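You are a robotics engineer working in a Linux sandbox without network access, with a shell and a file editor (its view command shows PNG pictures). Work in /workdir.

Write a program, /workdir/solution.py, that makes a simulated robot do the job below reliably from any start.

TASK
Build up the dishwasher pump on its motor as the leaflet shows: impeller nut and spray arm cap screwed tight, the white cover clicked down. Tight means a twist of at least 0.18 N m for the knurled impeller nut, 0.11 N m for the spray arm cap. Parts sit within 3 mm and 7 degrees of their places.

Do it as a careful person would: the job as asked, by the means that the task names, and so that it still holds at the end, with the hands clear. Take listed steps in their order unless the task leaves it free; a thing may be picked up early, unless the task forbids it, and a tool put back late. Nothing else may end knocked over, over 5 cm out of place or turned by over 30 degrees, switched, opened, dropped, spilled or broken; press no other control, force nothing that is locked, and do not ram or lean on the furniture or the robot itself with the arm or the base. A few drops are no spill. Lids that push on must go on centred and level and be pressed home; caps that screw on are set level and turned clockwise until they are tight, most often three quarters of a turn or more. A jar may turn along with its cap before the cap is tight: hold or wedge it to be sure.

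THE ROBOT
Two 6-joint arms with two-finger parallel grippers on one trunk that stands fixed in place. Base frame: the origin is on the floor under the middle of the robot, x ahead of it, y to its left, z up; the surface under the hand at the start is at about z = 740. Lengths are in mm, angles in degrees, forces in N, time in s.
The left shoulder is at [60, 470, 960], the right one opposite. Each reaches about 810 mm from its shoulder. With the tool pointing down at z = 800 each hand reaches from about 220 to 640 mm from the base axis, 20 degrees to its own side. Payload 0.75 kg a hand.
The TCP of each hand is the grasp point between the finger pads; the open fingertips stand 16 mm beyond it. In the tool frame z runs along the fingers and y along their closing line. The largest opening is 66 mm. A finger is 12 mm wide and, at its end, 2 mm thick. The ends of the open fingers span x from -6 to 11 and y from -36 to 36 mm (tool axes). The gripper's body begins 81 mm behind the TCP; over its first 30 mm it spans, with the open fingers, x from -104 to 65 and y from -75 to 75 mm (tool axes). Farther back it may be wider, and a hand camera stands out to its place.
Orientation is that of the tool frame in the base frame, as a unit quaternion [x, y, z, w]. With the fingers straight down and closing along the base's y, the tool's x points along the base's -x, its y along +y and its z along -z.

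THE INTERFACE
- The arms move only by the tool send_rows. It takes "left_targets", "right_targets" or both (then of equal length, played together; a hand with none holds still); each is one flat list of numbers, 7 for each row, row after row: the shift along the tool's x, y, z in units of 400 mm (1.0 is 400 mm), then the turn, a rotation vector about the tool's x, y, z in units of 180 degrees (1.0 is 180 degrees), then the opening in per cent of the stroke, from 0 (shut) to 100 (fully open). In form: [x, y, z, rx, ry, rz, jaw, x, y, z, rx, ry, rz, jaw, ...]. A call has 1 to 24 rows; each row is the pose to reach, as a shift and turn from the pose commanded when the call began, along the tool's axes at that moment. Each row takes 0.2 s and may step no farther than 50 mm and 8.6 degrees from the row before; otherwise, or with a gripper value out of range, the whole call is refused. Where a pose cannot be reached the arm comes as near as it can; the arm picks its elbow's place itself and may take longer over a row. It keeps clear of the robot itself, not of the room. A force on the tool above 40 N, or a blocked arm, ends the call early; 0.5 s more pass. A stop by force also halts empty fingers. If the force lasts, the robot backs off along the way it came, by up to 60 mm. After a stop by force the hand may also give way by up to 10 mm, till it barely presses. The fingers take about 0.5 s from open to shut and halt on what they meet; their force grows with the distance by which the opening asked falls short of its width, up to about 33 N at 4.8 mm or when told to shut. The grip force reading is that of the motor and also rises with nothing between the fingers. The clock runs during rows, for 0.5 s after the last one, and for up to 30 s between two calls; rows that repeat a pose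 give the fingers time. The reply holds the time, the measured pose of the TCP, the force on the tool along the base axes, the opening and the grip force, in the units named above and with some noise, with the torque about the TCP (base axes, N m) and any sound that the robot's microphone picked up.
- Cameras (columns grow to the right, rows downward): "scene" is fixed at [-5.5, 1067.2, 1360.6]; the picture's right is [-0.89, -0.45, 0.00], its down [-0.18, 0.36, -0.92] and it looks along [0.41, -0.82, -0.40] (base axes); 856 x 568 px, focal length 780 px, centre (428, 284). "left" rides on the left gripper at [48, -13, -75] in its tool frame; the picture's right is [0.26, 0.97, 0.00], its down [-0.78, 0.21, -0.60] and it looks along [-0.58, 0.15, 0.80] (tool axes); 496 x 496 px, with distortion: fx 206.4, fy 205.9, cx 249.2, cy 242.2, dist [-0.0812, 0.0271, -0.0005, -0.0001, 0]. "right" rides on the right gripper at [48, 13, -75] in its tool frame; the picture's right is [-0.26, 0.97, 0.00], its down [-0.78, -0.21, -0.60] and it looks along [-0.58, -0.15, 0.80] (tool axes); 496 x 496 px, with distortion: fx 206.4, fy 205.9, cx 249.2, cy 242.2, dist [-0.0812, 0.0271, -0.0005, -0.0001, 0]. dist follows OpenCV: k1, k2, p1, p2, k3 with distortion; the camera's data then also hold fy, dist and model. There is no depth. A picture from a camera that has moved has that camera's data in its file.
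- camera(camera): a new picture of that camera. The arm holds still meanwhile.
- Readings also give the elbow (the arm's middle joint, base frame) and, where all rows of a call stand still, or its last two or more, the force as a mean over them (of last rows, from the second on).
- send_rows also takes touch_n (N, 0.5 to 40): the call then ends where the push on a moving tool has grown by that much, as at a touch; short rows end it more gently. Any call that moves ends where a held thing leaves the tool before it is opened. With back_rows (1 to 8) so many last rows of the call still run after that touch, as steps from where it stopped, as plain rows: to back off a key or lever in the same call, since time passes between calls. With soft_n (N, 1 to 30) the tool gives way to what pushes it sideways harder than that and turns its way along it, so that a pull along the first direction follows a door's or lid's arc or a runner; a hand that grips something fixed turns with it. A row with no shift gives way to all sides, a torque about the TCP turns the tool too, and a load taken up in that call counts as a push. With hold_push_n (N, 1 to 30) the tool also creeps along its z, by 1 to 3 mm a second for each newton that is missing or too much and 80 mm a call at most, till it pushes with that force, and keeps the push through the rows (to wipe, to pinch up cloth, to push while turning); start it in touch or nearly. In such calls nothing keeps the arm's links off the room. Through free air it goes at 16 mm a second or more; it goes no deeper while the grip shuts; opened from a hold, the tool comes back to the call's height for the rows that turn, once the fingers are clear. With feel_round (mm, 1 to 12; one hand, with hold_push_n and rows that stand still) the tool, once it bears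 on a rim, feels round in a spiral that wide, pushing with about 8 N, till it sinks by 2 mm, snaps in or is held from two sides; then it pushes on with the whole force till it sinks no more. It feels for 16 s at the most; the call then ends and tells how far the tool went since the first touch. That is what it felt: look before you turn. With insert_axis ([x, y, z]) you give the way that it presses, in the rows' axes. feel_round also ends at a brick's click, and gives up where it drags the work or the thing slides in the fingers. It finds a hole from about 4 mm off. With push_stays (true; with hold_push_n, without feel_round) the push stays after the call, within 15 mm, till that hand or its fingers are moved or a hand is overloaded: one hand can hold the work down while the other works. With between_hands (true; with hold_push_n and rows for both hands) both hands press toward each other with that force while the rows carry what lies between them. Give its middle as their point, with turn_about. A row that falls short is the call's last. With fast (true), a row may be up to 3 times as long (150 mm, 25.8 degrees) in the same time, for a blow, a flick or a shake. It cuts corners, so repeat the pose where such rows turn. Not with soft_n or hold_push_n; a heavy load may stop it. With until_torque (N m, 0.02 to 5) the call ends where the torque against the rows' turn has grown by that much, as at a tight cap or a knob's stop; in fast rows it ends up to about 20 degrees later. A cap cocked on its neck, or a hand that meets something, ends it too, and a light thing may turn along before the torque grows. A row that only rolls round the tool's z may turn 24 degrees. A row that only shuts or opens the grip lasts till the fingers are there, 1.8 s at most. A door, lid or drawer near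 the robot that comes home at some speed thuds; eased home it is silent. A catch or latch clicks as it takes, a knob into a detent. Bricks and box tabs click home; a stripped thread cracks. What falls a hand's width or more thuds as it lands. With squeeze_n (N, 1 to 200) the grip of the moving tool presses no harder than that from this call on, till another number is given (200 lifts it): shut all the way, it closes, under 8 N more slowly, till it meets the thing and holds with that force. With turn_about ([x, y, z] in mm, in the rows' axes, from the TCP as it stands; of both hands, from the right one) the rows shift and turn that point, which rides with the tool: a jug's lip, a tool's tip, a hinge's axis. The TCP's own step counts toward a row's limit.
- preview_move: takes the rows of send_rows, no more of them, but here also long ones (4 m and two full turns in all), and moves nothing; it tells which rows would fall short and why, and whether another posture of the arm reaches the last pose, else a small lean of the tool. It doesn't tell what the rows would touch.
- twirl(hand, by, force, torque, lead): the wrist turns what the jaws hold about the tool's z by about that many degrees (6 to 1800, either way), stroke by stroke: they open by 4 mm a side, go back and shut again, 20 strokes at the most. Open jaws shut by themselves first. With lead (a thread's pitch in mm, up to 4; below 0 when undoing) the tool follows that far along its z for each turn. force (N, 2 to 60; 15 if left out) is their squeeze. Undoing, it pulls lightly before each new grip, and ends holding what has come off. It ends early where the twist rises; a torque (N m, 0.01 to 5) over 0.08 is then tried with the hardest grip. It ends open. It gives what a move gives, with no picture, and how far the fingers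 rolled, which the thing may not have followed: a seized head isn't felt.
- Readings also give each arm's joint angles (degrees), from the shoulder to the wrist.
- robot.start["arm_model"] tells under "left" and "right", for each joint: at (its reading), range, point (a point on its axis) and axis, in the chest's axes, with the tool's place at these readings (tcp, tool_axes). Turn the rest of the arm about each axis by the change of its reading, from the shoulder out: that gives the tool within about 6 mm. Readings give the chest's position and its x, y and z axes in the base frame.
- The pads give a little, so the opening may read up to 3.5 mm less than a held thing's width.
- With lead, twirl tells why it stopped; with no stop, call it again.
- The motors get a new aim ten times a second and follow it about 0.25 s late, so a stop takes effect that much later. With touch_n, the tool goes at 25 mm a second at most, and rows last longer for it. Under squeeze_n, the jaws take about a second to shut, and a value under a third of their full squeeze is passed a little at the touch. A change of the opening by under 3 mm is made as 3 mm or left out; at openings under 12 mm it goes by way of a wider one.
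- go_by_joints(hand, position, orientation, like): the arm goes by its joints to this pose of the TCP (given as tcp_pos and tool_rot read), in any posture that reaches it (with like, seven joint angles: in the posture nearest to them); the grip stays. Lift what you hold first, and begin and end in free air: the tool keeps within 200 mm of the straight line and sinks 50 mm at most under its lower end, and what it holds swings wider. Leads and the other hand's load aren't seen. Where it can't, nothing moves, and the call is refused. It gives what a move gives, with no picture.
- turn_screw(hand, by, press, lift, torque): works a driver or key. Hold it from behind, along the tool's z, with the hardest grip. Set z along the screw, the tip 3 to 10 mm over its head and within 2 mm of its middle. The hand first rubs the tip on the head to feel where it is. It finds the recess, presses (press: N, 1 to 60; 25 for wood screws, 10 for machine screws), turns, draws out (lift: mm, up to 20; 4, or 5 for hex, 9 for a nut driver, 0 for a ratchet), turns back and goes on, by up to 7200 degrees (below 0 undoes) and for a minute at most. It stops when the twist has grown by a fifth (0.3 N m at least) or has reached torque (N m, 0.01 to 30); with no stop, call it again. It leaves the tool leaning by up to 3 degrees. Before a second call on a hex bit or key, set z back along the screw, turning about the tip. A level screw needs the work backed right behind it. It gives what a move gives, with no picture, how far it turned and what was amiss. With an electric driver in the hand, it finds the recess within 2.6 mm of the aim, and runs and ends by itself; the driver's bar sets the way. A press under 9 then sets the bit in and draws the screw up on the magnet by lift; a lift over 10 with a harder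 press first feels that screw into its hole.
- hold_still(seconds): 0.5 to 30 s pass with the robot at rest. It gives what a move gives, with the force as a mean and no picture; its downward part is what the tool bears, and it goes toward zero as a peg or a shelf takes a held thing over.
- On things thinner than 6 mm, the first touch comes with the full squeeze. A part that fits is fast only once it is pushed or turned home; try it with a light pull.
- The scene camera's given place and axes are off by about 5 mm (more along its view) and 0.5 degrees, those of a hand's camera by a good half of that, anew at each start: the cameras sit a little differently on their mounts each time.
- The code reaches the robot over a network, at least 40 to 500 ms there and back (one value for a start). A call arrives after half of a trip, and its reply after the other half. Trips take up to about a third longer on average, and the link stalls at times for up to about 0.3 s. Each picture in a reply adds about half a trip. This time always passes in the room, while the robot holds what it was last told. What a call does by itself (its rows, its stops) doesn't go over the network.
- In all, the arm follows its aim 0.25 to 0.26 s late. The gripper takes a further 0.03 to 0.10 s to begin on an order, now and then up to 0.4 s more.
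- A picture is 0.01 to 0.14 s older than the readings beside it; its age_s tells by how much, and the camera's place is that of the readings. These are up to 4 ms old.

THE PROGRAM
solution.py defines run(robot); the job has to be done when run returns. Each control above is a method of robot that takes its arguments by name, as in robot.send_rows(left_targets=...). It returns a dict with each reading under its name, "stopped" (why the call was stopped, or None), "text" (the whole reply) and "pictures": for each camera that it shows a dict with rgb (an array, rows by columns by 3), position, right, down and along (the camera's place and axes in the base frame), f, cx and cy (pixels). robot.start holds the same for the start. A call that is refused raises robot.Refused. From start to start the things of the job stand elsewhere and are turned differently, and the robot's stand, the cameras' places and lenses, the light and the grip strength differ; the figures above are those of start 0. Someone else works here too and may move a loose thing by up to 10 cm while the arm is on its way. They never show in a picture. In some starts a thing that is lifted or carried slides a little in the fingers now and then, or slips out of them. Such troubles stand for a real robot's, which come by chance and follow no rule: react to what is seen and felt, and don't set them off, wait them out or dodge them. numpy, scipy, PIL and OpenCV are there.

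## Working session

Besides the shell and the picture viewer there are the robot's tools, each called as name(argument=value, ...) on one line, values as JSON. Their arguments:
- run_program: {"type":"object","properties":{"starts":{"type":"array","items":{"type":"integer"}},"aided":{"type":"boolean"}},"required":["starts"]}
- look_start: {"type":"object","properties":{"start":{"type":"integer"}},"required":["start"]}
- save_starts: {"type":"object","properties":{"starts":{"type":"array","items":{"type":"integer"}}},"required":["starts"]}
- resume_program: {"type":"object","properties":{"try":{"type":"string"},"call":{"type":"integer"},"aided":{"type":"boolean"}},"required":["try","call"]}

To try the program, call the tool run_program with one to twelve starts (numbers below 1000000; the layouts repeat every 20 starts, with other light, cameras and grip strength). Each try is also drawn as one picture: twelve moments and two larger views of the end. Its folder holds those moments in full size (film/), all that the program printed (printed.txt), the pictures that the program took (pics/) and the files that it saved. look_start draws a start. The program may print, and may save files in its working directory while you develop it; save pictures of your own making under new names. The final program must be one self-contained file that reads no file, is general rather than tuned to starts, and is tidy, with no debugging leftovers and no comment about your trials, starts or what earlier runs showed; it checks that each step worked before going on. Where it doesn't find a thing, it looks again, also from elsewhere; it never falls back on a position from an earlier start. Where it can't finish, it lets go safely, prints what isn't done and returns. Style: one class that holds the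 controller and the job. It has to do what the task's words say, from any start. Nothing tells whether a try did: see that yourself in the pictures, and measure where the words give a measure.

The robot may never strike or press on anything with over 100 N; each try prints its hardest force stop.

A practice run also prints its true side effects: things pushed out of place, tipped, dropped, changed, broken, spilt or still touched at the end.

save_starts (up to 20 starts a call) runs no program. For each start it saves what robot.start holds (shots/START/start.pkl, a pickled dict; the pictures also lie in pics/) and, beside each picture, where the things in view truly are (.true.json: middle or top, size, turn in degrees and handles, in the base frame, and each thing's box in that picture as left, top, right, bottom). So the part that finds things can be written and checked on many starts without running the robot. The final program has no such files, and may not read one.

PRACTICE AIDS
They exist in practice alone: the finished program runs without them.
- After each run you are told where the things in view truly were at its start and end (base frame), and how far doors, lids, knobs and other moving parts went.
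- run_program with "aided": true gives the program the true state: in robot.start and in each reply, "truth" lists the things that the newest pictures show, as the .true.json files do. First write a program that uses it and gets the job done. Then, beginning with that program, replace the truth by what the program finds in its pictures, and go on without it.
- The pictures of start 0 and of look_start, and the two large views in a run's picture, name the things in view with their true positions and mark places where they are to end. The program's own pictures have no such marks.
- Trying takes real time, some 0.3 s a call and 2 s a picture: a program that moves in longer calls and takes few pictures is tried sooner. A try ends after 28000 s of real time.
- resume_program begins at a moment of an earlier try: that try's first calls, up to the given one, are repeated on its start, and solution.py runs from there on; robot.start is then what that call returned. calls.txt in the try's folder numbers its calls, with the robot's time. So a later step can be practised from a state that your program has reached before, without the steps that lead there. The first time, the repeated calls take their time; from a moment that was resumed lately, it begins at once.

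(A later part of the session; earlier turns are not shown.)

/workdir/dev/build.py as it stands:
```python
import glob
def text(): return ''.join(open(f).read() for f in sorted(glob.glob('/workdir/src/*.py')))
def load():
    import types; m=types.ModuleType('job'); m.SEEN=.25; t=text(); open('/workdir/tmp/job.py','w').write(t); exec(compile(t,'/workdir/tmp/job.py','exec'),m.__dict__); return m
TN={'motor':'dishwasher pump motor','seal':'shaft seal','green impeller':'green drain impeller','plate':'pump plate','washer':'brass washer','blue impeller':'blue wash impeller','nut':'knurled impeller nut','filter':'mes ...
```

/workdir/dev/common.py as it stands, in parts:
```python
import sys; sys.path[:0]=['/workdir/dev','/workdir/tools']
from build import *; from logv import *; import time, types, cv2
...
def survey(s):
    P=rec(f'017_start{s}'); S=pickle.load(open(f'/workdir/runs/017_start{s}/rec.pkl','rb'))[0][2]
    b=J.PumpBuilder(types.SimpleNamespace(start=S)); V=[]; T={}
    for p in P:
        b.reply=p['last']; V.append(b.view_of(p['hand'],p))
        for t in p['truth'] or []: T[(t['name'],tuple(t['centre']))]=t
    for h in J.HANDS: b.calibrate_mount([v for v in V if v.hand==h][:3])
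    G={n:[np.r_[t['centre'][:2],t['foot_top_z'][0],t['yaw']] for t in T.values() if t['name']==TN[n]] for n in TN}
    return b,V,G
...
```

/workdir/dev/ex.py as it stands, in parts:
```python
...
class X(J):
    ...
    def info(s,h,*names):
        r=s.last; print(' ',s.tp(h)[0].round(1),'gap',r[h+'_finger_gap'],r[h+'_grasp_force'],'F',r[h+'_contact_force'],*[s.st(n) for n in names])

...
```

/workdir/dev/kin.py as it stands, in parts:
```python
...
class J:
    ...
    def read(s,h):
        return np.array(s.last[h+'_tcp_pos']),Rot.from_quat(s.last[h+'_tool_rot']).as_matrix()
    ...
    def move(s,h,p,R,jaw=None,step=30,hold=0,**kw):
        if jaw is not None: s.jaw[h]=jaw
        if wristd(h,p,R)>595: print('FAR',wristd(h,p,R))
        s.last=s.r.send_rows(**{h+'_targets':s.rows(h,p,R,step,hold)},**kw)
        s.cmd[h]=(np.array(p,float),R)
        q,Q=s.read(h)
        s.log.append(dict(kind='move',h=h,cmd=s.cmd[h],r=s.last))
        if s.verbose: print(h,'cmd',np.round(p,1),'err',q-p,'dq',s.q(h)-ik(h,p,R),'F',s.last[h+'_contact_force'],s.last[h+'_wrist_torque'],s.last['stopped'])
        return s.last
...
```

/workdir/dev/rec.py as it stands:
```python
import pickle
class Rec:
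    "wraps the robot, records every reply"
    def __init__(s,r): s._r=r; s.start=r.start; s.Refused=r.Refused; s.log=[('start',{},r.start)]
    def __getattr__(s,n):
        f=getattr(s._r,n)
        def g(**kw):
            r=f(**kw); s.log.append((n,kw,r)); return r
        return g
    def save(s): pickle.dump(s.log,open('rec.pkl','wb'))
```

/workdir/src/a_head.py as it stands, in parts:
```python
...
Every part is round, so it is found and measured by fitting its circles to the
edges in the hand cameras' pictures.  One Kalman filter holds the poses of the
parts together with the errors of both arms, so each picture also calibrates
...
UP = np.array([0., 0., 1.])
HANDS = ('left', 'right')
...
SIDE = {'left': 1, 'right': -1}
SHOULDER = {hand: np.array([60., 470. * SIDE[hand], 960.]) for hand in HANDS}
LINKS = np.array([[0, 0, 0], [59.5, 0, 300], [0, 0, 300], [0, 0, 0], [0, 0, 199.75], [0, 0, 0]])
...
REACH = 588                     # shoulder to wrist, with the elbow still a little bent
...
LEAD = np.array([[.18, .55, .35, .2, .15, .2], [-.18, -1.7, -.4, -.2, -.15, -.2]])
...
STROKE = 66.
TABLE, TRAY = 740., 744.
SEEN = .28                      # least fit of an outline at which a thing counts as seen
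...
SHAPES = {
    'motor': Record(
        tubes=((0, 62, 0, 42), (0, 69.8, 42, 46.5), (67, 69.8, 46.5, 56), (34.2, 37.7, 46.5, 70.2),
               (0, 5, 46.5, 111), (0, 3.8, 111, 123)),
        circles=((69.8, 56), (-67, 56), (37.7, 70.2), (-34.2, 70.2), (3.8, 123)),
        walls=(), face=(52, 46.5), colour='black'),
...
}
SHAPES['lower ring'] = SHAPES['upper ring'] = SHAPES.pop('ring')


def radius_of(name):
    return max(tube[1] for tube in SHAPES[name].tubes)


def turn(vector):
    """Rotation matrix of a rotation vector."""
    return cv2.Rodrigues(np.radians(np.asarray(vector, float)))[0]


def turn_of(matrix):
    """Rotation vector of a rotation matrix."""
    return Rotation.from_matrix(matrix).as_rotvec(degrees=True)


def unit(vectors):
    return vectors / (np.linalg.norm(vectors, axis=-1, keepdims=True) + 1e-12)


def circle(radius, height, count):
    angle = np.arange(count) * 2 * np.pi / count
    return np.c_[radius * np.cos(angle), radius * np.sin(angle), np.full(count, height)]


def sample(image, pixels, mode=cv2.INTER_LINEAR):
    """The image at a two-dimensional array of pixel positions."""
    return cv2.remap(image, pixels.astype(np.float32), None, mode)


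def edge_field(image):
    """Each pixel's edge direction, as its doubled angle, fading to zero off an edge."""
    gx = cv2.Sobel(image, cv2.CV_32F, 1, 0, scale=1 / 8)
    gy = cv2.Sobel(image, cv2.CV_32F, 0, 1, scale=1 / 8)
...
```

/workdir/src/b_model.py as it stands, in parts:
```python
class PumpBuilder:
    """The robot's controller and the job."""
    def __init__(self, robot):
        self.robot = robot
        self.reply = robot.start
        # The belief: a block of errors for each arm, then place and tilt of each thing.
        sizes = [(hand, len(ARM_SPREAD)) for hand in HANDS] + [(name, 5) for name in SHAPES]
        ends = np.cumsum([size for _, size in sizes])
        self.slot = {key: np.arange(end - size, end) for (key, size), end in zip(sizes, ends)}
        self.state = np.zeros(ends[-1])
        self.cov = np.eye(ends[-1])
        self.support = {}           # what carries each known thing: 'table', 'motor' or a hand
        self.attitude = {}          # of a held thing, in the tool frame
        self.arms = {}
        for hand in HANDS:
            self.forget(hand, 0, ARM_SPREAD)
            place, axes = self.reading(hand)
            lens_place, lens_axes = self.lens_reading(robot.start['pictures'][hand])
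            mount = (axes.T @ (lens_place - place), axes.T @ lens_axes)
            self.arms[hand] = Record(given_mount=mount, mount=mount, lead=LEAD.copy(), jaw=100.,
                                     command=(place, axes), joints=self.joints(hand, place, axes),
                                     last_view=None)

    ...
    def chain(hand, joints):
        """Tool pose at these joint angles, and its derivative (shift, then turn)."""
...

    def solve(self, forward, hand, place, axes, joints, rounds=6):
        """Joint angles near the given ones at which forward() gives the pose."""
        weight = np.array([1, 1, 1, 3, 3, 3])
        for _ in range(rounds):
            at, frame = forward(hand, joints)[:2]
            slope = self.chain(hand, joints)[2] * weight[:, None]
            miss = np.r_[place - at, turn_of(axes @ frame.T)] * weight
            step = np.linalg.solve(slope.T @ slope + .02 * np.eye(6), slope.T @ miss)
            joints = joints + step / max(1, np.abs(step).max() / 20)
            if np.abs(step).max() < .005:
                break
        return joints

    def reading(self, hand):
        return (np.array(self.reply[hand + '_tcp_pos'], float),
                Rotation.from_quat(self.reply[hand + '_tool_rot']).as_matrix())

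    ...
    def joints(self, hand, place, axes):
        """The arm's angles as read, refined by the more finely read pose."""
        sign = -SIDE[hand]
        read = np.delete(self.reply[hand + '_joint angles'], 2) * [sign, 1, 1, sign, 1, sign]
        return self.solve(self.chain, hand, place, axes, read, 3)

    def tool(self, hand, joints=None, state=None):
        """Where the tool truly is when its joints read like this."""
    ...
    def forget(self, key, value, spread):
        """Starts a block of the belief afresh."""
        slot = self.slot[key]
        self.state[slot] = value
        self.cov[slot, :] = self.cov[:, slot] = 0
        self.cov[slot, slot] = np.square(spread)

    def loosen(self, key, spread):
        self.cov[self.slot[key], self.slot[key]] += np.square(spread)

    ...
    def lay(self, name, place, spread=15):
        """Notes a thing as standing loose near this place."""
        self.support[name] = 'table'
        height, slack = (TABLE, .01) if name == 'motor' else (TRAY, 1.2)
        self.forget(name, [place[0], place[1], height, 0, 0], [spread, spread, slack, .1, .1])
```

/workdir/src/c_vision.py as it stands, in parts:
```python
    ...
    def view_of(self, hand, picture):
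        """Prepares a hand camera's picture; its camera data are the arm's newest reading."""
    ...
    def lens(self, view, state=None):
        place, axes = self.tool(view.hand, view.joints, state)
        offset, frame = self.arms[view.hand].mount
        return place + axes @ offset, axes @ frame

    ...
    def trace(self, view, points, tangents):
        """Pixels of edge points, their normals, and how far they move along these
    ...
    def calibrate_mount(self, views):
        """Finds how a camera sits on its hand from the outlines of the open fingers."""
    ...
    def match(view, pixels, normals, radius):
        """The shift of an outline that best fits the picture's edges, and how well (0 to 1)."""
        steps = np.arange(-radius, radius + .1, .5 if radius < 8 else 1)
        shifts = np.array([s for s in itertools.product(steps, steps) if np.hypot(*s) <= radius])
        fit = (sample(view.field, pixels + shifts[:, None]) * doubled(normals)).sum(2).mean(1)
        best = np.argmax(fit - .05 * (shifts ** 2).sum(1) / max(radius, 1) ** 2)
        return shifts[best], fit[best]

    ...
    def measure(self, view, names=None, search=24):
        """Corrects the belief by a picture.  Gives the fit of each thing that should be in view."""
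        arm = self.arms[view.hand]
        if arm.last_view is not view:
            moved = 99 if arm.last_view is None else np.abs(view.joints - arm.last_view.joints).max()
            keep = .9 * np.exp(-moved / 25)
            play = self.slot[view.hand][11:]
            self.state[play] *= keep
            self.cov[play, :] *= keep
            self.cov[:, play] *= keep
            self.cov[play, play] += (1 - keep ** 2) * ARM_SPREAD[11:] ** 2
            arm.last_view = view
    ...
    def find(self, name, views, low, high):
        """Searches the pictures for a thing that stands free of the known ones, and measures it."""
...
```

View /workdir/tmp/s.png

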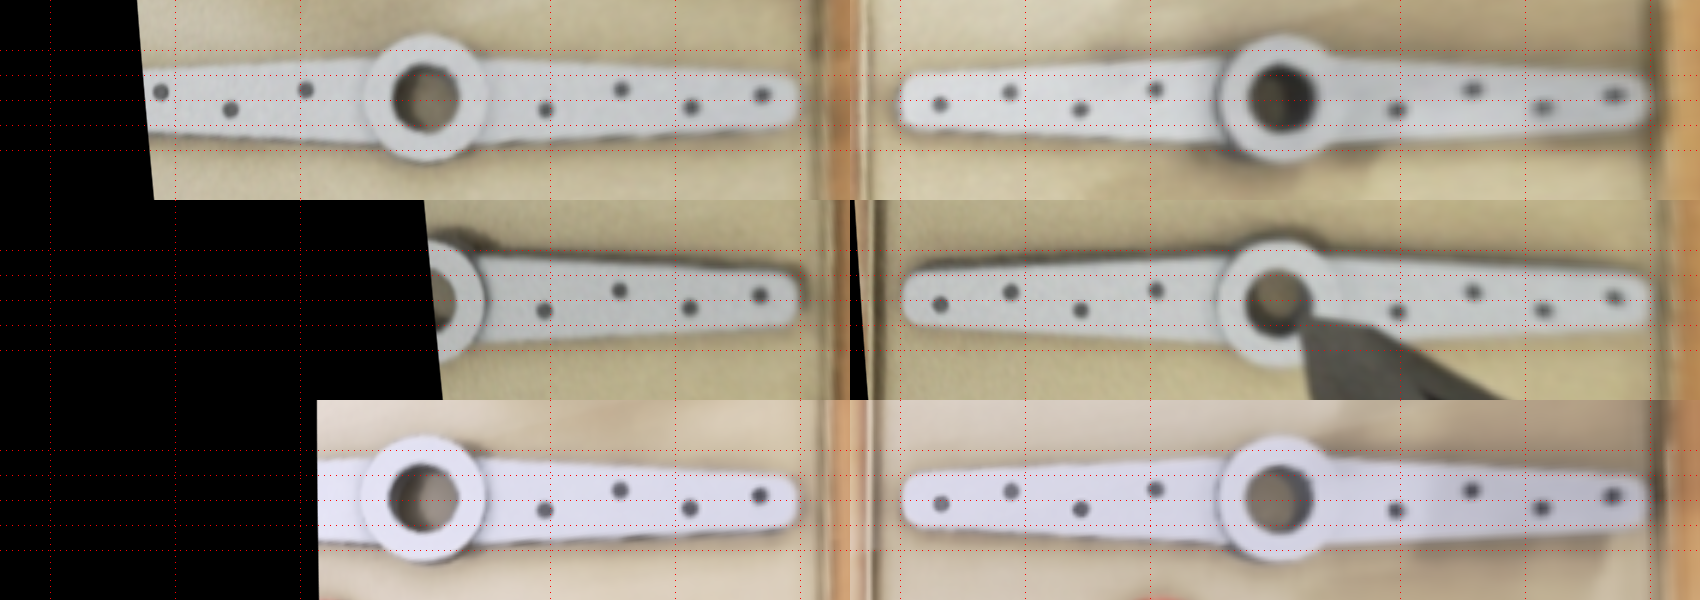

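```bash
cd /workdir; export OMP_NUM_THREADS=1 OPENBLAS_NUM_THREADS=1
python - <<'E'
s=open('src/a_head.py').read()
s=s.replace('''SHAPES['lower ring'] = SHAPES['upper ring'] = SHAPES.pop('ring')
''','''SHAPES['lower ring'] = SHAPES['upper ring'] = SHAPES.pop('ring')
BLADE_EDGE = np.linspace((32, 17, 13), (140, 11, 13), 28)      # of the spray arm

# The parts in the leaflet's order.
#   width, grip   how wide the part is between the pads, and the fingertips' height over its foot
#   onto, mouth   what it goes over, and the height at which it begins to
#   let_go, seat  heights of its foot when the fingers open, and when it is in place
PARTS = {name: Record(hand=hand, width=width, grip=grip, onto=onto, mouth=mouth, let_go=let_go, seat=seat)
         for name, hand, width, grip, onto, mouth, let_go, seat in (
             ('seal', 'left', 28, 1.5, 'motor', 123, 56, 46),
             ('green impeller', 'left', 19, 17, 'motor', 123, 60, 55),
             ('plate', 'left', 33.5, 4.5, 'motor', 84, 73, 70),
             ('washer', 'left', 22, 1.5, 'motor', 123, 88, 84),
             ('blue impeller', 'left', 18.5, 13, 'motor', 123, 96, 92),
             ('nut', 'left', 25.5, 2.5, 'motor', 123, 118.5, 112),
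             ('filter', 'left', 3.8, 29, 'motor', 56, 47.5, 46),
             ('cover', 'right', 24.5, 62, 'motor', 86, 78.5, 74),
             ('lower ring', 'right', 40, 1.5, 'cover', 176, 137, 133),
             ('spray arm', 'right', 50, 5, 'cover', 176, 144, 141),
             ('upper ring', 'right', 40, 1.5, 'cover', 176, 162, 159),
             ('cap', 'right', 39.5, 6, 'cover', 177, 173.5, 167))}
# Twist at which the turning of a screwed part ends, in N m; the task asks for 0.18 and 0.11.
TWIST = {'nut': .3, 'cap': .2}

# Where each hand looks from (x, y to its own side, z, lean), first and when something is missing.
SURVEY = ((380, 140, 960, 0), (540, 130, 980, 15), (560, 380, 980, 0), (380, 400, 960, 0))
SEARCH = ((300, 250, 980, 0), (470, 260, 960, 0), (580, 250, 960, 15), (420, 30, 990, 15),
          (480, 480, 960, 0))
PARK = (300, 420, 1000, 20)


class Trouble(Exception):
    """A step did not go as it should."""
''')
s=s.replace('''def unit(vectors):''','''def pointing(heading, lean):
    """Tool axes with the fingers down, their tips leaning out along the heading."""
    return turn([0, 0, heading]) @ turn([0, 180 - lean, 0])


def bearing(hand, place):
    """Heading from a hand's shoulder to a place."""
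    away = place - SHOULDER[hand]
    return np.degrees(np.arctan2(away[1], away[0]))


def stretch(hand, place, axes):
    """Distance from shoulder to wrist with the tool at this pose."""
    return np.linalg.norm(place - axes @ LINKS[4] - SHOULDER[hand])


def least_lean(hand, place, heading=None):
    """How far the tool has to lean to reach a place."""
    heading = bearing(hand, place) if heading is None else heading
    return next((lean for lean in range(60) if stretch(hand, place, pointing(heading, lean)) <= REACH), 60)


def top_of(name):
    return max(tube[3] for tube in SHAPES[name].tubes)


def unit(vectors):''')
open('src/a_head.py','w').write(s)
s=open('src/b_model.py').read()
s=s.replace('''Record(given_mount=mount, mount=mount, lead=LEAD.copy(), jaw=100.,
                                     command=(place, axes), joints=self.joints(hand, place, axes),
                                     last_view=None)''','''Record(given_mount=mount, mount=mount, jaw=100., aim=None, last_view=None,
                                     joints=self.joints(hand, place, axes))''')
s=s.replace('''        self.arms = {}
''','''        self.spots = {}             # where each part was last seen lying
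        self.sounds = ''
        self.arms = {}
''')
i=s.index("    def solve"); j=s.index("    def reading")
s=s[:i]+'''    def solve(self, forward, hand, place, axes, joints, calm=0):
        """Joint angles near the given ones at which forward() gives the pose.

        calm keeps the forearm from rolling far where the wrist is nearly straight.
        """
        weight, calm = np.array([1, 1, 1, 3, 3, 3]), calm * np.eye(6)[3]
        for _ in range(8):
            at, frame = forward(hand, joints)[:2]
            slope = self.chain(hand, joints)[2] * weight[:, None]
            miss = np.r_[place - at, turn_of(axes @ frame.T)] * weight
            step = np.linalg.solve(slope.T @ slope + np.diag(calm + .05), slope.T @ miss - calm * joints)
            joints = joints + step / max(1, np.abs(step).max() / 20)
            if np.abs(step).max() < .005:
                break
        return joints

'''+s[j:]
s=s.replace("place, axes, read, 3)","place, axes, read)")
open('src/b_model.py','w').write(s)
s=open('src/c_vision.py').read()
s=s.rstrip('\n')+'''

    def blade_heading(self, view):
        """The direction in which the spray arm lies."""
        lens_place, lens_axes = self.lens(view)
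        points = np.vstack([BLADE_EDGE * [x, y, 1] for x in (-1, 1) for y in (-1, 1)])

        def fit(heading):
            axes = turn([0, 0, heading])
            pixels, normals, _ = self.trace(
                view, (self.foot('spray arm') + points @ axes.T - lens_place) @ lens_axes,
                np.tile(axes[:, 0] @ lens_axes, (len(points), 1)))
            free = sample(view.clear, pixels[None], cv2.INTER_NEAREST)[0] > 0
            return free.sum() * self.match(view, pixels[free], normals[free], 1)[1] if free.any() else 0

        ahead = bearing(view.hand, self.foot('spray arm'))
        return max(ahead + np.arange(-90, 90), key=fit)

'''
open('src/c_vision.py','w').write(s)
E
cat > src/d_motion.py <<'E'
    # ------------------------------------------------------------------ moving

    def call(self, control, **arguments):
        """Runs one control of the robot and takes in its readings.  Gives the reason for a stop."""
        self.reply = getattr(self.robot, control)(**arguments)
        self.sounds += ' '.join(line for line in self.reply['text'].splitlines() if 'heard' in line)
        for hand, arm in self.arms.items():
            arm.joints = self.joints(hand, *self.reading(hand))
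        return self.reply['stopped']

    def relax(self, hand):
        """Commands the pose that the arm has got to, so that it presses on nothing."""
        place, axes = self.reading(hand)
        self.arms[hand].aim = self.joints(hand, place, axes)
        try:
            self.call('go_by_joints', hand=hand, position=place.tolist(), like=self.reply[hand + '_joint angles'],
                      orientation=Rotation.from_matrix(axes).as_quat().tolist())
        except self.robot.Refused:
            pass

    def play(self, hand, aims, **options):
        """Sends a series of joint angles as rows.  Gives the reason for a stop."""
        arm = self.arms[hand]
        for first in range(0, len(aims), 24):
            origin, frame, _ = self.chain(hand, arm.aim)
            rows = []
            for aim in aims[first:first + 24]:
                place, axes, _ = self.chain(hand, aim)
                rows += [*((place - origin) @ frame / 400), *(turn_of(frame.T @ axes) / 180), arm.jaw]
            stopped = self.call('send_rows', **{hand + '_targets': [float(x) for x in rows]}, **options)
            arm.aim = aim
            if stopped or 'hold_push_n' in options:
                self.relax(hand)
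            if stopped:
                return stopped
        return None

    def move(self, hand, *poses, step=25):
        """Takes the tool along straight lines through the poses, leading each joint by its friction."""
        arm = self.arms[hand]
        if np.abs(arm.aim - arm.joints).max() > 7:
            self.relax(hand)
        joints, aims, lead = arm.joints, [arm.aim], arm.aim - arm.joints
        start, frame = self.tool(hand)
        for place, axes in poses:
            swing = turn_of(frame.T @ axes)
            count = int(max(np.linalg.norm(place - start) / step, np.linalg.norm(swing) / 6)) + 1
            for share in np.arange(1, count + 1) / count:
                change = self.solve(self.tool, hand, start + share * (place - start),
                                    frame @ turn(share * swing), joints, calm=.06) - joints
                needed = np.where(change > 0, np.maximum(lead, LEAD[0]), np.minimum(lead, LEAD[1]))
                lead = lead + np.minimum(np.abs(change) / .06, 1) * (needed - lead)
                joints = joints + change
                (before, was, _), (after, now, _) = (self.chain(hand, a) for a in (aims[-1], joints + lead))
                rows = int(max(np.linalg.norm(after - before) / 44, np.linalg.norm(turn_of(was.T @ now)) / 7.8))
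                aims += list(np.linspace(aims[-1], joints + lead, rows + 2)[1:])
            start, frame = place, axes
        stopped = self.play(hand, aims[1:] + aims[-1:])
        if stopped:
            raise Trouble(stopped)

    def settle(self, hand, place, axes, slack=.7, step=10):
        """Moves to a pose and takes out what the joints fall short by."""
        for _ in range(4):
            self.move(hand, (place, axes), step=step)
            miss = self.tool(hand)[0] - place
            if np.hypot(*miss[:2]) < slack and abs(miss[2]) < 1.5 * slack:
                break

    def set_jaws(self, hand, gap, **options):
        arm = self.arms[hand]
        arm.jaw = float(np.clip(100 * gap / STROKE, 0, 100))
        self.play(hand, [arm.aim] * 2, **options)

    def gap(self, hand):
        return self.reply[hand + '_finger_gap']

    def held(self, hand):
        return next((name for name, support in self.support.items() if support == hand), None)

    def safe_height(self, hand):
        """Height at which the tool, with what it holds, passes over everything."""
        held = self.held(hand)
        hang = max(18, self.tool(hand)[0][2] - self.foot(held)[2] if held else 0)
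        tops = [self.foot(name)[2] + top_of(name) for name in self.support if name != held]
        return max(tops + [TABLE + top_of('motor')]) + hang + 24

    def travel(self, hand, place, axes, gap=None):
        """Goes up, across and down to a pose."""
        def above(place, axes):
            place = np.r_[place[:2], max(place[2], self.safe_height(hand))]
            while stretch(hand, place, axes) > REACH + 6:
                place[:2] += 2 * unit(SHOULDER[hand][:2] - place[:2])
            return place, axes

        start, frame = self.tool(hand)
        if np.hypot(*(place - start)[:2]) < 15:
            way = []
        else:
            way = [above(start, frame)] * 2 + [above(place, axes)]
        if gap is not None:
            self.move(hand, above(start, frame))
            self.arms[hand].jaw, way = min(100., 100 * gap / STROKE), way[2:]
        self.move(hand, *way, (place, axes), step=25 if self.held(hand) else 35)

    def station(self, hand, x, y, z, lean):
        place = np.array([x, y * SIDE[hand], z], float)
        self.travel(hand, place, pointing(bearing(hand, place), lean), None if self.held(hand) else STROKE)

    def take_turn(self, hand):
        """Parks the other hand, if it is not parked yet."""
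        other = HANDS[hand == 'left']
        if np.linalg.norm(self.tool(other)[0] - np.multiply(PARK[:3], [1, SIDE[other], 1])) > 60:
            self.station(other, *PARK)

    # ------------------------------------------------------------------ looking

    def picture(self, hand):
        return self.view_of(hand, self.robot.camera(camera=hand)['pictures'][hand])

    def look(self, hand, **slack):
        """Measures all in view.  The things named may have shifted by so much, and must be seen."""
        view = self.picture(hand)
        return view, self.check(view, slack)

    def check(self, view, slack):
        """Whether a picture shows these things, each within so many mm of its believed place."""
        for name, spread in slack.items():
            free = self.support[name] != 'table'
            self.loosen(name, spread * np.array([1, 1, free, 1.5 * free, 1.5 * free]))
        fits = self.measure(view)
        return all(fits.get(name, 0) > SEEN for name in slack)

    def region(self, name):
        """The corners of the part of the table on which a thing can be."""
        if name == 'motor':
            return (230, -230), (730, 230)
        return ((200, -180), (780, 560)) if PARTS[name].hand == 'left' else ((200, -600), (780, 180))

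    def survey(self):
        """Looks over the table with both hands and finds the motor and the parts."""
        for hand in HANDS:
            self.relax(hand)
        for hand in reversed(HANDS):
            views = []
            for station in SURVEY:
                self.station(hand, *station)
                views.append(self.picture(hand))
            self.station(hand, *PARK)
            self.calibrate_mount(views)
            names = [name for name in PARTS if PARTS[name].hand == hand] + ['motor'] * ('motor' not in self.support)
            for name in sorted(names, key=lambda n: (SHAPES[n].colour in ('pale', 'black'), -radius_of(n))):
                self.find(name, views, *self.region(name))
            for view in views:
                self.measure(view)
        self.spots = {name: self.foot(name) for name in self.support if name in PARTS}

    def search(self, hand, name):
        """Finds a thing that is not where it was, looking from more and more places."""
        near = self.foot(name) if name in self.support else self.spots.get(name)
        self.support.pop(name, None)
        stack = {other: self.support.pop(other) for other in list(self.support) if self.support[other] == name}
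        stations = list(SURVEY + SEARCH)
        if near is not None:
            x, y = near[0], near[1] * SIDE[hand]
            stations.sort(key=lambda station: np.hypot(station[0] - x, station[1] - y))
            place = np.r_[near[:2], 990]
            stations.insert(0, (x, y, 990, least_lean(hand, place)))
        views = []
        try:
            for station in stations:
                self.station(hand, *station)
                views.append(self.picture(hand))
                self.measure(views[-1])
                if self.find(name, views[-3:], *self.region(name)):
                    return
            raise Trouble(f'the {name} is nowhere to be seen')
        finally:
            if name in self.support:
                self.support.update(stack)

E
cat > src/e_job.py <<'E'
    # ------------------------------------------------------------------ gripping

    @staticmethod
    def grip_pose(foot, tip_height, heading, lean, aside=0):
        """Tool pose with an upright thing between the pads, and the fingertips this high over its foot."""
        axes = pointing(heading, lean)
        rise = tip_height + 3.8 * np.cos(np.radians(lean)) + 5 * np.sin(np.radians(lean))
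        return foot + rise * UP - axes @ [3, aside, 13], axes

    def close_on(self, hand, name, tip_height, width, heading, lean, squeeze, aside=0):
        """Comes down over a thing, keeping an eye on it, and shuts the fingers."""
        def pose(above):
            return self.grip_pose(self.foot(name), tip_height + above, heading, lean, aside)

        clear = top_of(name) - tip_height
        watched = 'motor' if self.support[name] == 'motor' else name
        self.travel(hand, *pose(clear + 45), gap=STROKE)
        if not self.check(self.picture(hand), {watched: 4}):
            raise Trouble(f'the {watched} is not where it was', watched)
        self.arms[hand].jaw = min(100., 100 * (width + 20) / STROKE)
        self.move(hand, pose(clear + 8), step=15)
        if not self.check(self.picture(hand), {watched: 1}):
            raise Trouble(f'the {watched} is not where it was', watched)
        self.move(hand, pose(5), step=10)
        self.settle(hand, *pose(0), step=3)
        self.set_jaws(hand, 0, squeeze_n=squeeze)
        if not max(width - 5, 1.2) < self.gap(hand) < width + 2.5:
            raise Trouble(f'the fingers did not close on the {name}', watched)

    def pick(self, name):
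        part, hand = PARTS[name], PARTS[name].hand
        foot, aside = self.foot(name), 0
        heading = bearing(hand, foot)
        if name == 'filter':
            aside = SHAPES[name].face[0]
        if name == 'spray arm':
            place = foot + 150 * UP
            self.travel(hand, place, pointing(heading, least_lean(hand, place)), gap=STROKE)
            view = self.picture(hand)
            if not self.check(view, {name: 4}):
                raise Trouble(f'the {name} is not where it was', name)
            heading = self.blade_heading(view)
        over_motor = np.r_[self.foot('motor')[:2], self.stack_top() + part.grip + 28]
        lean = max(least_lean(hand, over_motor), least_lean(hand, foot + (part.grip + 50) * UP, heading))
        self.spots[name] = foot
        self.close_on(hand, name, part.grip, part.width, heading, lean, 20, aside)
        origin, frame = self.tool(hand)
        offset = (self.foot(name) - origin) @ frame
        offset[1] = aside
        self.spots[name] = self.foot(name)
        self.support[name], self.attitude[name] = hand, frame.T
        self.forget(name, [*(frame @ offset), 0, 0], [1, 1, 1, 1, 1])
        self.move(hand, (origin + 35 * UP, frame), step=10)
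        self.watch_held(name, 1)

    def watch_held(self, name, slack, motor_slack=None):
        """Measures how a part sits in the fingers and, if asked, where it is to go."""
        hand = self.support[name]
        if self.gap(hand) < max(PARTS[name].width - 6, 1):
            raise Trouble(f'the {name} slipped out', name)
        view = self.picture(hand)
        self.loosen(name, slack * np.array([1, 1, 1, 1.5, 1.5]))
        if motor_slack:
            self.loosen('motor', motor_slack * np.array([1, 1, 0, 0, 0]))
        fits = self.measure(view)
        if fits.get(name, 0) < SEEN and not self.check(view, {name: 5}):
            raise Trouble(f'the {name} sits askew in the fingers', name)
        if motor_slack and max(fits.get(other, 0) for other in ('motor', PARTS[name].onto)) < SEEN:
            raise Trouble('the motor is not where it was', 'motor')

    def carrying_pose(self, name, foot, heading):
        """Tool pose at which a held part stands upright with its foot at this place."""
        hand = self.support[name]
        (origin, frame), (place, axes) = self.tool(hand), self.pose(name)
        axis = axes[:, 2] @ frame
        ahead = unit(np.cross([0, 1, 0], axis))
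        upright = turn([0, 0, heading]) @ np.array([ahead, np.cross(axis, ahead), axis])
        return foot - upright @ ((place - origin) @ frame), upright

    def let_go(self, hand, spread=10):
        """Opens the fingers a little and lifts them clear."""
        self.relax(hand)
        self.set_jaws(hand, self.gap(hand) + spread + 3)
        place, axes = self.tool(hand)
        top = np.r_[place[:2], max(place[2] + 15, self.stack_top() + 35)]
        self.move(hand, (place + 10 * UP, axes), step=5)
        self.move(hand, (top, axes), step=20)

    # ------------------------------------------------------------------ the motor

    def stack_top(self):
        return max(self.foot(name)[2] + top_of(name) for name in self.support
                   if 'motor' in (name, self.support[name]))

    def best_stand(self):
        """Where between the trays both hands get at the motor best, one of them upright."""
        here = self.foot('motor')
        spots = np.array(list(self.spots.values()))

        def cost(place):
            leans = [least_lean(hand, place + 205 * UP) for hand in HANDS]
            way = np.linalg.norm(place - here)
            return max(max(leans), 8) + 10 * min(leans) + (way > 0) * (5 + .03 * way)

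        front = min(np.sort(spots[:, 0])[1] - 20, here[0])
        places = [np.array([x, here[1] + y, TABLE]) for x in np.arange(front, here[0], 10) for y in range(-24, 25, 8)]
        return min([here] + [p for p in places if np.linalg.norm(spots - p, axis=1).min() > 130], key=cost)

    def bring_motor(self):
        """Slides the motor, held by its shaft, to where the hands can work on it."""
        goal = self.best_stand()
        for _ in range(8):
            here = self.foot('motor')
            way = goal - here
            if np.linalg.norm(way) < 8:
                return
            hand = min(HANDS, key=lambda h: np.linalg.norm(here + way / 2 - SHOULDER[h]))
            self.take_turn(hand)
            height = max([64] + [PARTS[n].seat + top_of(n) + 3 for n in PARTS if self.support.get(n) == 'motor'])
            self.close_on(hand, 'motor', height, 10, bearing(hand, here), least_lean(hand, here + 130 * UP), 200)
            way = way / np.ceil(np.linalg.norm(way) / 80)
            place, axes = self.tool(hand)
            self.move(hand, (place + way * (1 + 6 / np.linalg.norm(way)), axes), step=6)
            self.lay('motor', here + self.tool(hand)[0] - place, 5)
            self.let_go(hand, 20)
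        raise Trouble('the motor does not come along', 'motor')

    # ------------------------------------------------------------------ fitting

    def lower(self, name, height, step):
        """Moves a held part over its place, with its foot this high.  Gives what it then misses by."""
        hand, onto = self.support[name], PARTS[name].onto

        def goal():
            return np.r_[self.foot(onto)[:2], TABLE + height]

        pose = self.carrying_pose(name, goal(), bearing(hand, goal()))
        if stretch(hand, *pose) > REACH + 12:
            raise Trouble(f'the {name} cannot be brought over the motor like this', name)
        if height > PARTS[name].mouth:
            self.settle(hand, *pose, slack=.5, step=step)
        else:
            self.move(hand, pose, step=step)
        self.watch_held(name, .5, .3)
        return self.foot(name) - goal()

    def insert(self, name):
        """Carries the held part to the motor and down over the shaft or tower."""
        part, hand = PARTS[name], PARTS[name].hand
        goal = np.r_[self.foot(part.onto)[:2], self.stack_top() + 20]
        self.travel(hand, *self.carrying_pose(name, goal, bearing(hand, goal)))
        self.watch_held(name, 2.5, 4)
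        if TABLE + part.mouth < self.stack_top() - 10:
            self.lower(name, self.stack_top() - TABLE + 5, 10)
        for _ in range(4):
            for _ in range(4):
                if np.hypot(*self.lower(name, part.mouth + 4, 8)[:2]) < .7:
                    break
            heights = sorted({max(part.mouth - depth, part.let_go) for depth in (3, 9, 20, 99)}, reverse=True)
            if all(self.lower(name, height, 2.5 if height > part.mouth - 10 else 6)[2] < 2.5 for height in heights):
                return
        raise Trouble(f'the {name} does not go on', name)

    def set_on_motor(self, name, height):
        self.support[name] = 'motor'
        self.forget(name, [0, 0, height, 0, 0], [.5, .5, .5, .3, .3])

    def check_seat(self, hand, name, height):
        """Makes sure that a part sits this high on the motor."""
        self.set_on_motor(name, height)
        self.set_jaws(hand, STROKE)
        if not self.check(self.picture(hand), {'motor': 1.5, name: 1.5}):
            raise Trouble(f'the {name} is not on its seat', name)
        miss = self.foot(name) - self.foot('motor') - height * UP
        if np.linalg.norm(miss) > 3:
            raise Trouble(f'the {name} is not on its seat', name)

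    def click_down(self, name):
        """Presses the held cover home."""
        hand = self.support[name]
        self.sounds = ''
        place, axes = self.tool(hand)
        for _ in range(9):
            self.move(hand, (np.r_[place[:2], self.tool(hand)[0][2] - 3], axes), step=1.5)
            if 'snap' in self.sounds:
                return
            if self.reply[hand + '_contact_force'][2] > 33:
                break
        raise Trouble(f'the {name} does not click', name)

    def screw(self, name):
        """Turns a part that rests on its thread, stroke by stroke, till it is tight."""
        part = PARTS[name]
        hand = min(HANDS, key=lambda h: np.linalg.norm(self.foot('motor') - SHOULDER[h]))
        arm, stops = self.arms[hand], 0
        self.take_turn(hand)
        heading = bearing(hand, self.foot('motor'))

        def pose(above):
            foot = np.r_[self.foot(part.onto)[:2], self.foot(name)[2]]
            return foot + (part.grip + 17 + above) * UP, pointing(heading + 140, 0)

        self.travel(hand, pose(40)[0], pointing(heading, 0), gap=part.width + 18)
        self.check(self.picture(hand), {'motor': 3, name: 1})
        for _ in range(20):
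            self.roll(hand, -140 - arm.joints[5])
            self.move(hand, pose(14), step=10)
            if not self.check(self.picture(hand), {'motor': 1, name: 1}):
                raise Trouble(f'the {name} is not on its thread', name)
            self.settle(hand, *pose(0), step=5)
            self.set_jaws(hand, 0, squeeze_n=200 if stops else 25)
            if abs(self.gap(hand) - part.width + 1) > 4:
                raise Trouble(f'the fingers did not close on the {name}', name)
            start = arm.joints[5]
            stopped = self.roll(hand, 290, 8 if stops else 20, hold_push_n=3, until_torque=TWIST[name])
            turned = arm.joints[5] - start
            self.set_jaws(hand, part.width + 18)
            self.move(hand, (self.tool(hand)[0] + 8 * UP, self.tool(hand)[1]), step=5)
            stops = stops + 1 if stopped and 'torque' in stopped else 0
            if stops > 1 and turned < 40:
                self.let_go(hand)
                self.roll(hand, -arm.joints[5])
                return self.check_seat(hand, name, part.seat)
        raise Trouble(f'the {name} does not get tight', name)

    def roll(self, hand, angle, pace=22, **options):
        """Rolls the tool about its own axis, clockwise from above.  Gives the reason for a stop."""
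        arm = self.arms[hand]
        steps = np.linspace(0, angle, int(abs(angle) / pace) + 2)[1:]
        for first in range(0, len(steps), 24):
            done = steps[first - 1] if first else 0
            rows = [float(x) for step in steps[first:first + 24] for x in (0, 0, 0, 0, 0, (step - done) / 180, arm.jaw)]
            stopped = self.call('send_rows', **{hand + '_targets': rows}, **options)
            if stopped:
                break
        arm.aim = arm.aim + angle * np.eye(6)[5]
        if stopped or options:
            self.relax(hand)
        return stopped

    def fit(self, name):
        part, hand = PARTS[name], PARTS[name].hand
        self.take_turn(hand)
        self.pick(name)
        self.insert(name)
        if name == 'cover':
            self.click_down(name)
        height = part.let_go if name in TWIST else part.seat
        self.set_on_motor(name, height)
        self.let_go(hand)
        self.check_seat(hand, name, height)
        if name in TWIST:
            self.screw(name)

    def run(self):
        self.survey()
        self.bring_motor()
        for name in PARTS:
            self.fit(name)
        for hand in HANDS:
            self.station(hand, *PARK)


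def run(robot):
    PumpBuilder(robot).run()
E
cat > dev/harness.py <<'E'
"practice harness: logs, compares with the truth where there is one"
import sys, pickle, traceback, time; sys.path[:0]=['/workdir/dev']
import numpy as np, build
from build import TN
from rec import Rec
np.set_printoptions(precision=1,suppress=True,linewidth=200)
J=build.load()
class B(J.PumpBuilder):
    out=None
    def say(s,*a): print(f"[{len(s.robot.log)-1}]",*a,file=s.out,flush=True)
    def truth(s,name):
        T=[t for t in (s.robot.log[-1][2].get('truth') or []) if t['name']==TN[name]]
        if not T: return None
        return min(T,key=lambda t:np.linalg.norm(np.r_[t['centre'][:2],t['foot_top_z'][0]]-s.foot(name)))
    def show(s,name):
        if name not in s.support: return name+' lost'
        p,R=s.pose(name); m=s.foot('motor') if 'motor' in s.support else np.zeros(3); t=s.truth(name); tm=s.truth('motor') if 'motor' in s.support else None
        if name=='motor': m=np.zeros(3); tm=dict(centre=[0,0])
        o=f"{name[:7]} {np.r_[(p-m)[:2],p[2]-740]} t{np.degrees(np.arccos(R[2,2])):.1f}"
        if t and tm: o+=f" (true {t['centre'][0]-tm['centre'][0]:.0f} {t['centre'][1]-tm['centre'][1]:.0f} {t['foot_top_z'][0]-740:.0f} t{t['tilt']} y{t['yaw']:.0f})"
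        return o
    def measure(s,view,names=None,**k):
        f=super().measure(view,names,**k); s.fits=f; s.last_view=view
        if not hasattr(view,'call'): view.call=len(s.robot.log)-1
        if names is None and s.cur:
            s.say('  look',s.show(s.cur),'|',s.show('motor') if s.cur!='motor' else '',' '.join(f'{n[:3]}{v:.2f}'.replace('0.','.') for n,v in f.items() if n==s.cur or 'motor' in(n,s.support[n])),'gap',s.gap(view.hand),'F',s.reply[view.hand+'_contact_force'])
            s.snaps[view.call]=(s.state.copy(),dict(s.support),dict(s.attitude),view.hand,view.joints,view.gap,s.cur)
        return f
    def call(s,control,**k):
        r=super().call(control,**k); h=[l for l in s.reply['text'].splitlines() if 'heard' in l or 'short' in l or 'reach' in l]
        if r or h: s.say('  STOP',(r or '')[:110],h)
        s.states[len(s.robot.log)-1]=s.dump()
        return r
    def dump(s):
        d={k:v for k,v in s.__dict__.items() if k not in('robot','reply','out','snaps','states','last_view','arms')}
        d['arms']={h:{k:(None if k=='last_view' else v) for k,v in vars(a).items()} for h,a in s.arms.items()}
        return pickle.dumps(d)
    def restore(s,run,call):
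        d=pickle.loads(pickle.load(open(f'/workdir/runs/{run}/dbg.pkl','rb'))['states'][call]); d['arms']={h:J.Record(**a) for h,a in d['arms'].items()}; s.__dict__.update(d)
def traced(name):
    def f(s,*a,**k):
        s.say(name,*[x if not isinstance(x,float) else round(x,1) for x in a if isinstance(x,(str,int,float))],f"t={s.reply['clock']:.0f}")
        if name in('pick','screw'): s.cur=a[0]
        if name=='bring_motor': s.cur='motor'
        try: r=getattr(J.PumpBuilder,name)(s,*a,**k)
        except J.Trouble as e:
            if not hasattr(e,'said'): e.said=1; s.say('TROUBLE',e); print(len(s.robot.log)-1,'TROUBLE',e.args[0][:100])
            raise
        if name=='roll': s.say('   q6',s.arms[a[0]].joints[5].round(),s.reply[a[0]+'_wrist_torque'],s.reply[a[0]+'_contact_force'],s.tool(a[0])[0]-s.foot('motor'),s.show(s.cur))
        if name=='best_stand': s.say(s.foot('motor'),'->',r)
        return r
    setattr(B,name,f)
for n in 'survey search close_on pick let_go best_stand bring_motor insert lower check_seat click_down screw roll put_back recover'.split():
    if hasattr(J.PumpBuilder,n): traced(n)
def make(robot):
    r=Rec(robot)
    if 'right' not in (r.start.get('pictures') or {}) or 'left' not in r.start['pictures']:
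        P={h:robot.camera(camera=h)['pictures'][h] for h in J.HANDS}; r.start=dict(r.start,pictures=P)
    b=B(r); b.out=open('trace.txt','w'); b.cur=None; b.snaps={}; b.states={}; return b
def finish(b):
    b.robot.save(); pickle.dump(dict(snaps=b.snaps,states=b.states,mounts={h:a.mount for h,a in b.arms.items()}),open('dbg.pkl','wb')); print('calls',len(b.robot.log),'clock',b.reply['clock'],'cpu',round(time.process_time()))
def run(robot,job=None):
    b=make(robot)
    try: (job or B.run)(b)
    except J.Trouble: pass
    except Exception: print(traceback.format_exc()[-900:])
    finally: finish(b)
E
sed -i 's/; m.SEEN=.25//' dev/build.py
cat > solution.py <<'E'
import sys; sys.path.insert(0,'/workdir/dev')
from harness import run
E
python -c "
import sys; sys.path.insert(0,'dev'); import harness"
```

```text
(no output)
```

run_program(starts=[8], aided=true)

```text
start 8: the program ran to its end; ended at 253 s after 214 calls; force stops 0; side effects: washer plate is still touched; picture: runs/018_start8/film.png
truly, at the start (base frame, mm): dishwasher pump motor middle [372.0, 11.0, 801.0], turned -97.0 degrees; shaft seal middle [321.0, 179.0, 748.0], turned -92.0 degrees; green drain impeller middle [391.0, 270.0, 758.0], turned -63.0 degrees; pump plate middle [366.0, 398.0, 750.0], turned -50.0 degrees; brass washer middle [391.0, 177.0, 748.0], turned -92.0 degrees; blue wash impeller middle [476.0, 205.0, 754.0], turned -92.0 degrees; mesh filter middle [510.0, 354.0, 766.0], turned -92.0 degrees; red bearing ring middle [373.0, -165.0, 748.0], turned -91.0 degrees; red bearing ring middle [322.0, -278.0, 748.0], turned 25.0 degrees; spray arm middle [399.0, -351.0, 753.0], turned -1.0 degrees; knurled impeller nut middle [556.0, 203.0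, 750.0], turned -92.0 degrees; pump cover middle [482.0, -208.0, 795.0], turned -91.0 degrees; spray arm cap middle [292.0, -204.0, 757.0], turned -91.0 degrees; spray arm tray middle [401.0, -266.0, 746.0], turned -91.0 degrees; wide pump tray middle [439.0, 291.0, 746.0], turned -92.0 degrees; pump leaflet middle [720.0, -2.0, 873.0], turned -90.0 degrees
truly, at the end (base frame, mm): dishwasher pump motor middle [372.0, 11.0, 801.0], turned -97.0 degrees; green drain impeller middle [372.0, 11.0, 809.0], turned -87.0 degrees; pump plate middle [376.0, 7.0, 831.0], turned -94.0 degrees; brass washer middle [391.0, 177.0, 748.0], turned -91.0 degrees; blue wash impeller middle [476.0, 205.0, 754.0], turned -91.0 degrees; mesh filter middle [510.0, 354.0, 766.0], turned -91.0 degrees; red bearing ring middle [373.0, -165.0, 748.0], turned -91.0 degrees; red bearing ring middle [322.0, -278.0, 748.0], turned 25.0 degrees; spray arm middle [399.0, -351.0, 753.0], turned -1.0 degrees; knurled impeller nut middle [556.0, 203.0, 750.0], turned -91.0 degrees; pump cover middle [482.0, -208.0, 795.0], turned -91.0 degrees; spray arm cap middle [292.0, -204.0, 757.0], turned -91.0 degrees; spray arm tray middle [401.0, -266.0, 746.0], turned -91.0 degrees; wide pump tray middle [439.0, 291.0, 746.0], turned -91.0 degrees; pump leaflet middle [720.0, -2.0, 873.0], turned -90.0 degrees; ginger tin middle [385.0, -735.0, 778.0], turned -95.0 degrees
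214 TROUBLE the plate does not go on
calls 215 clock 252.3 cpu 16
```

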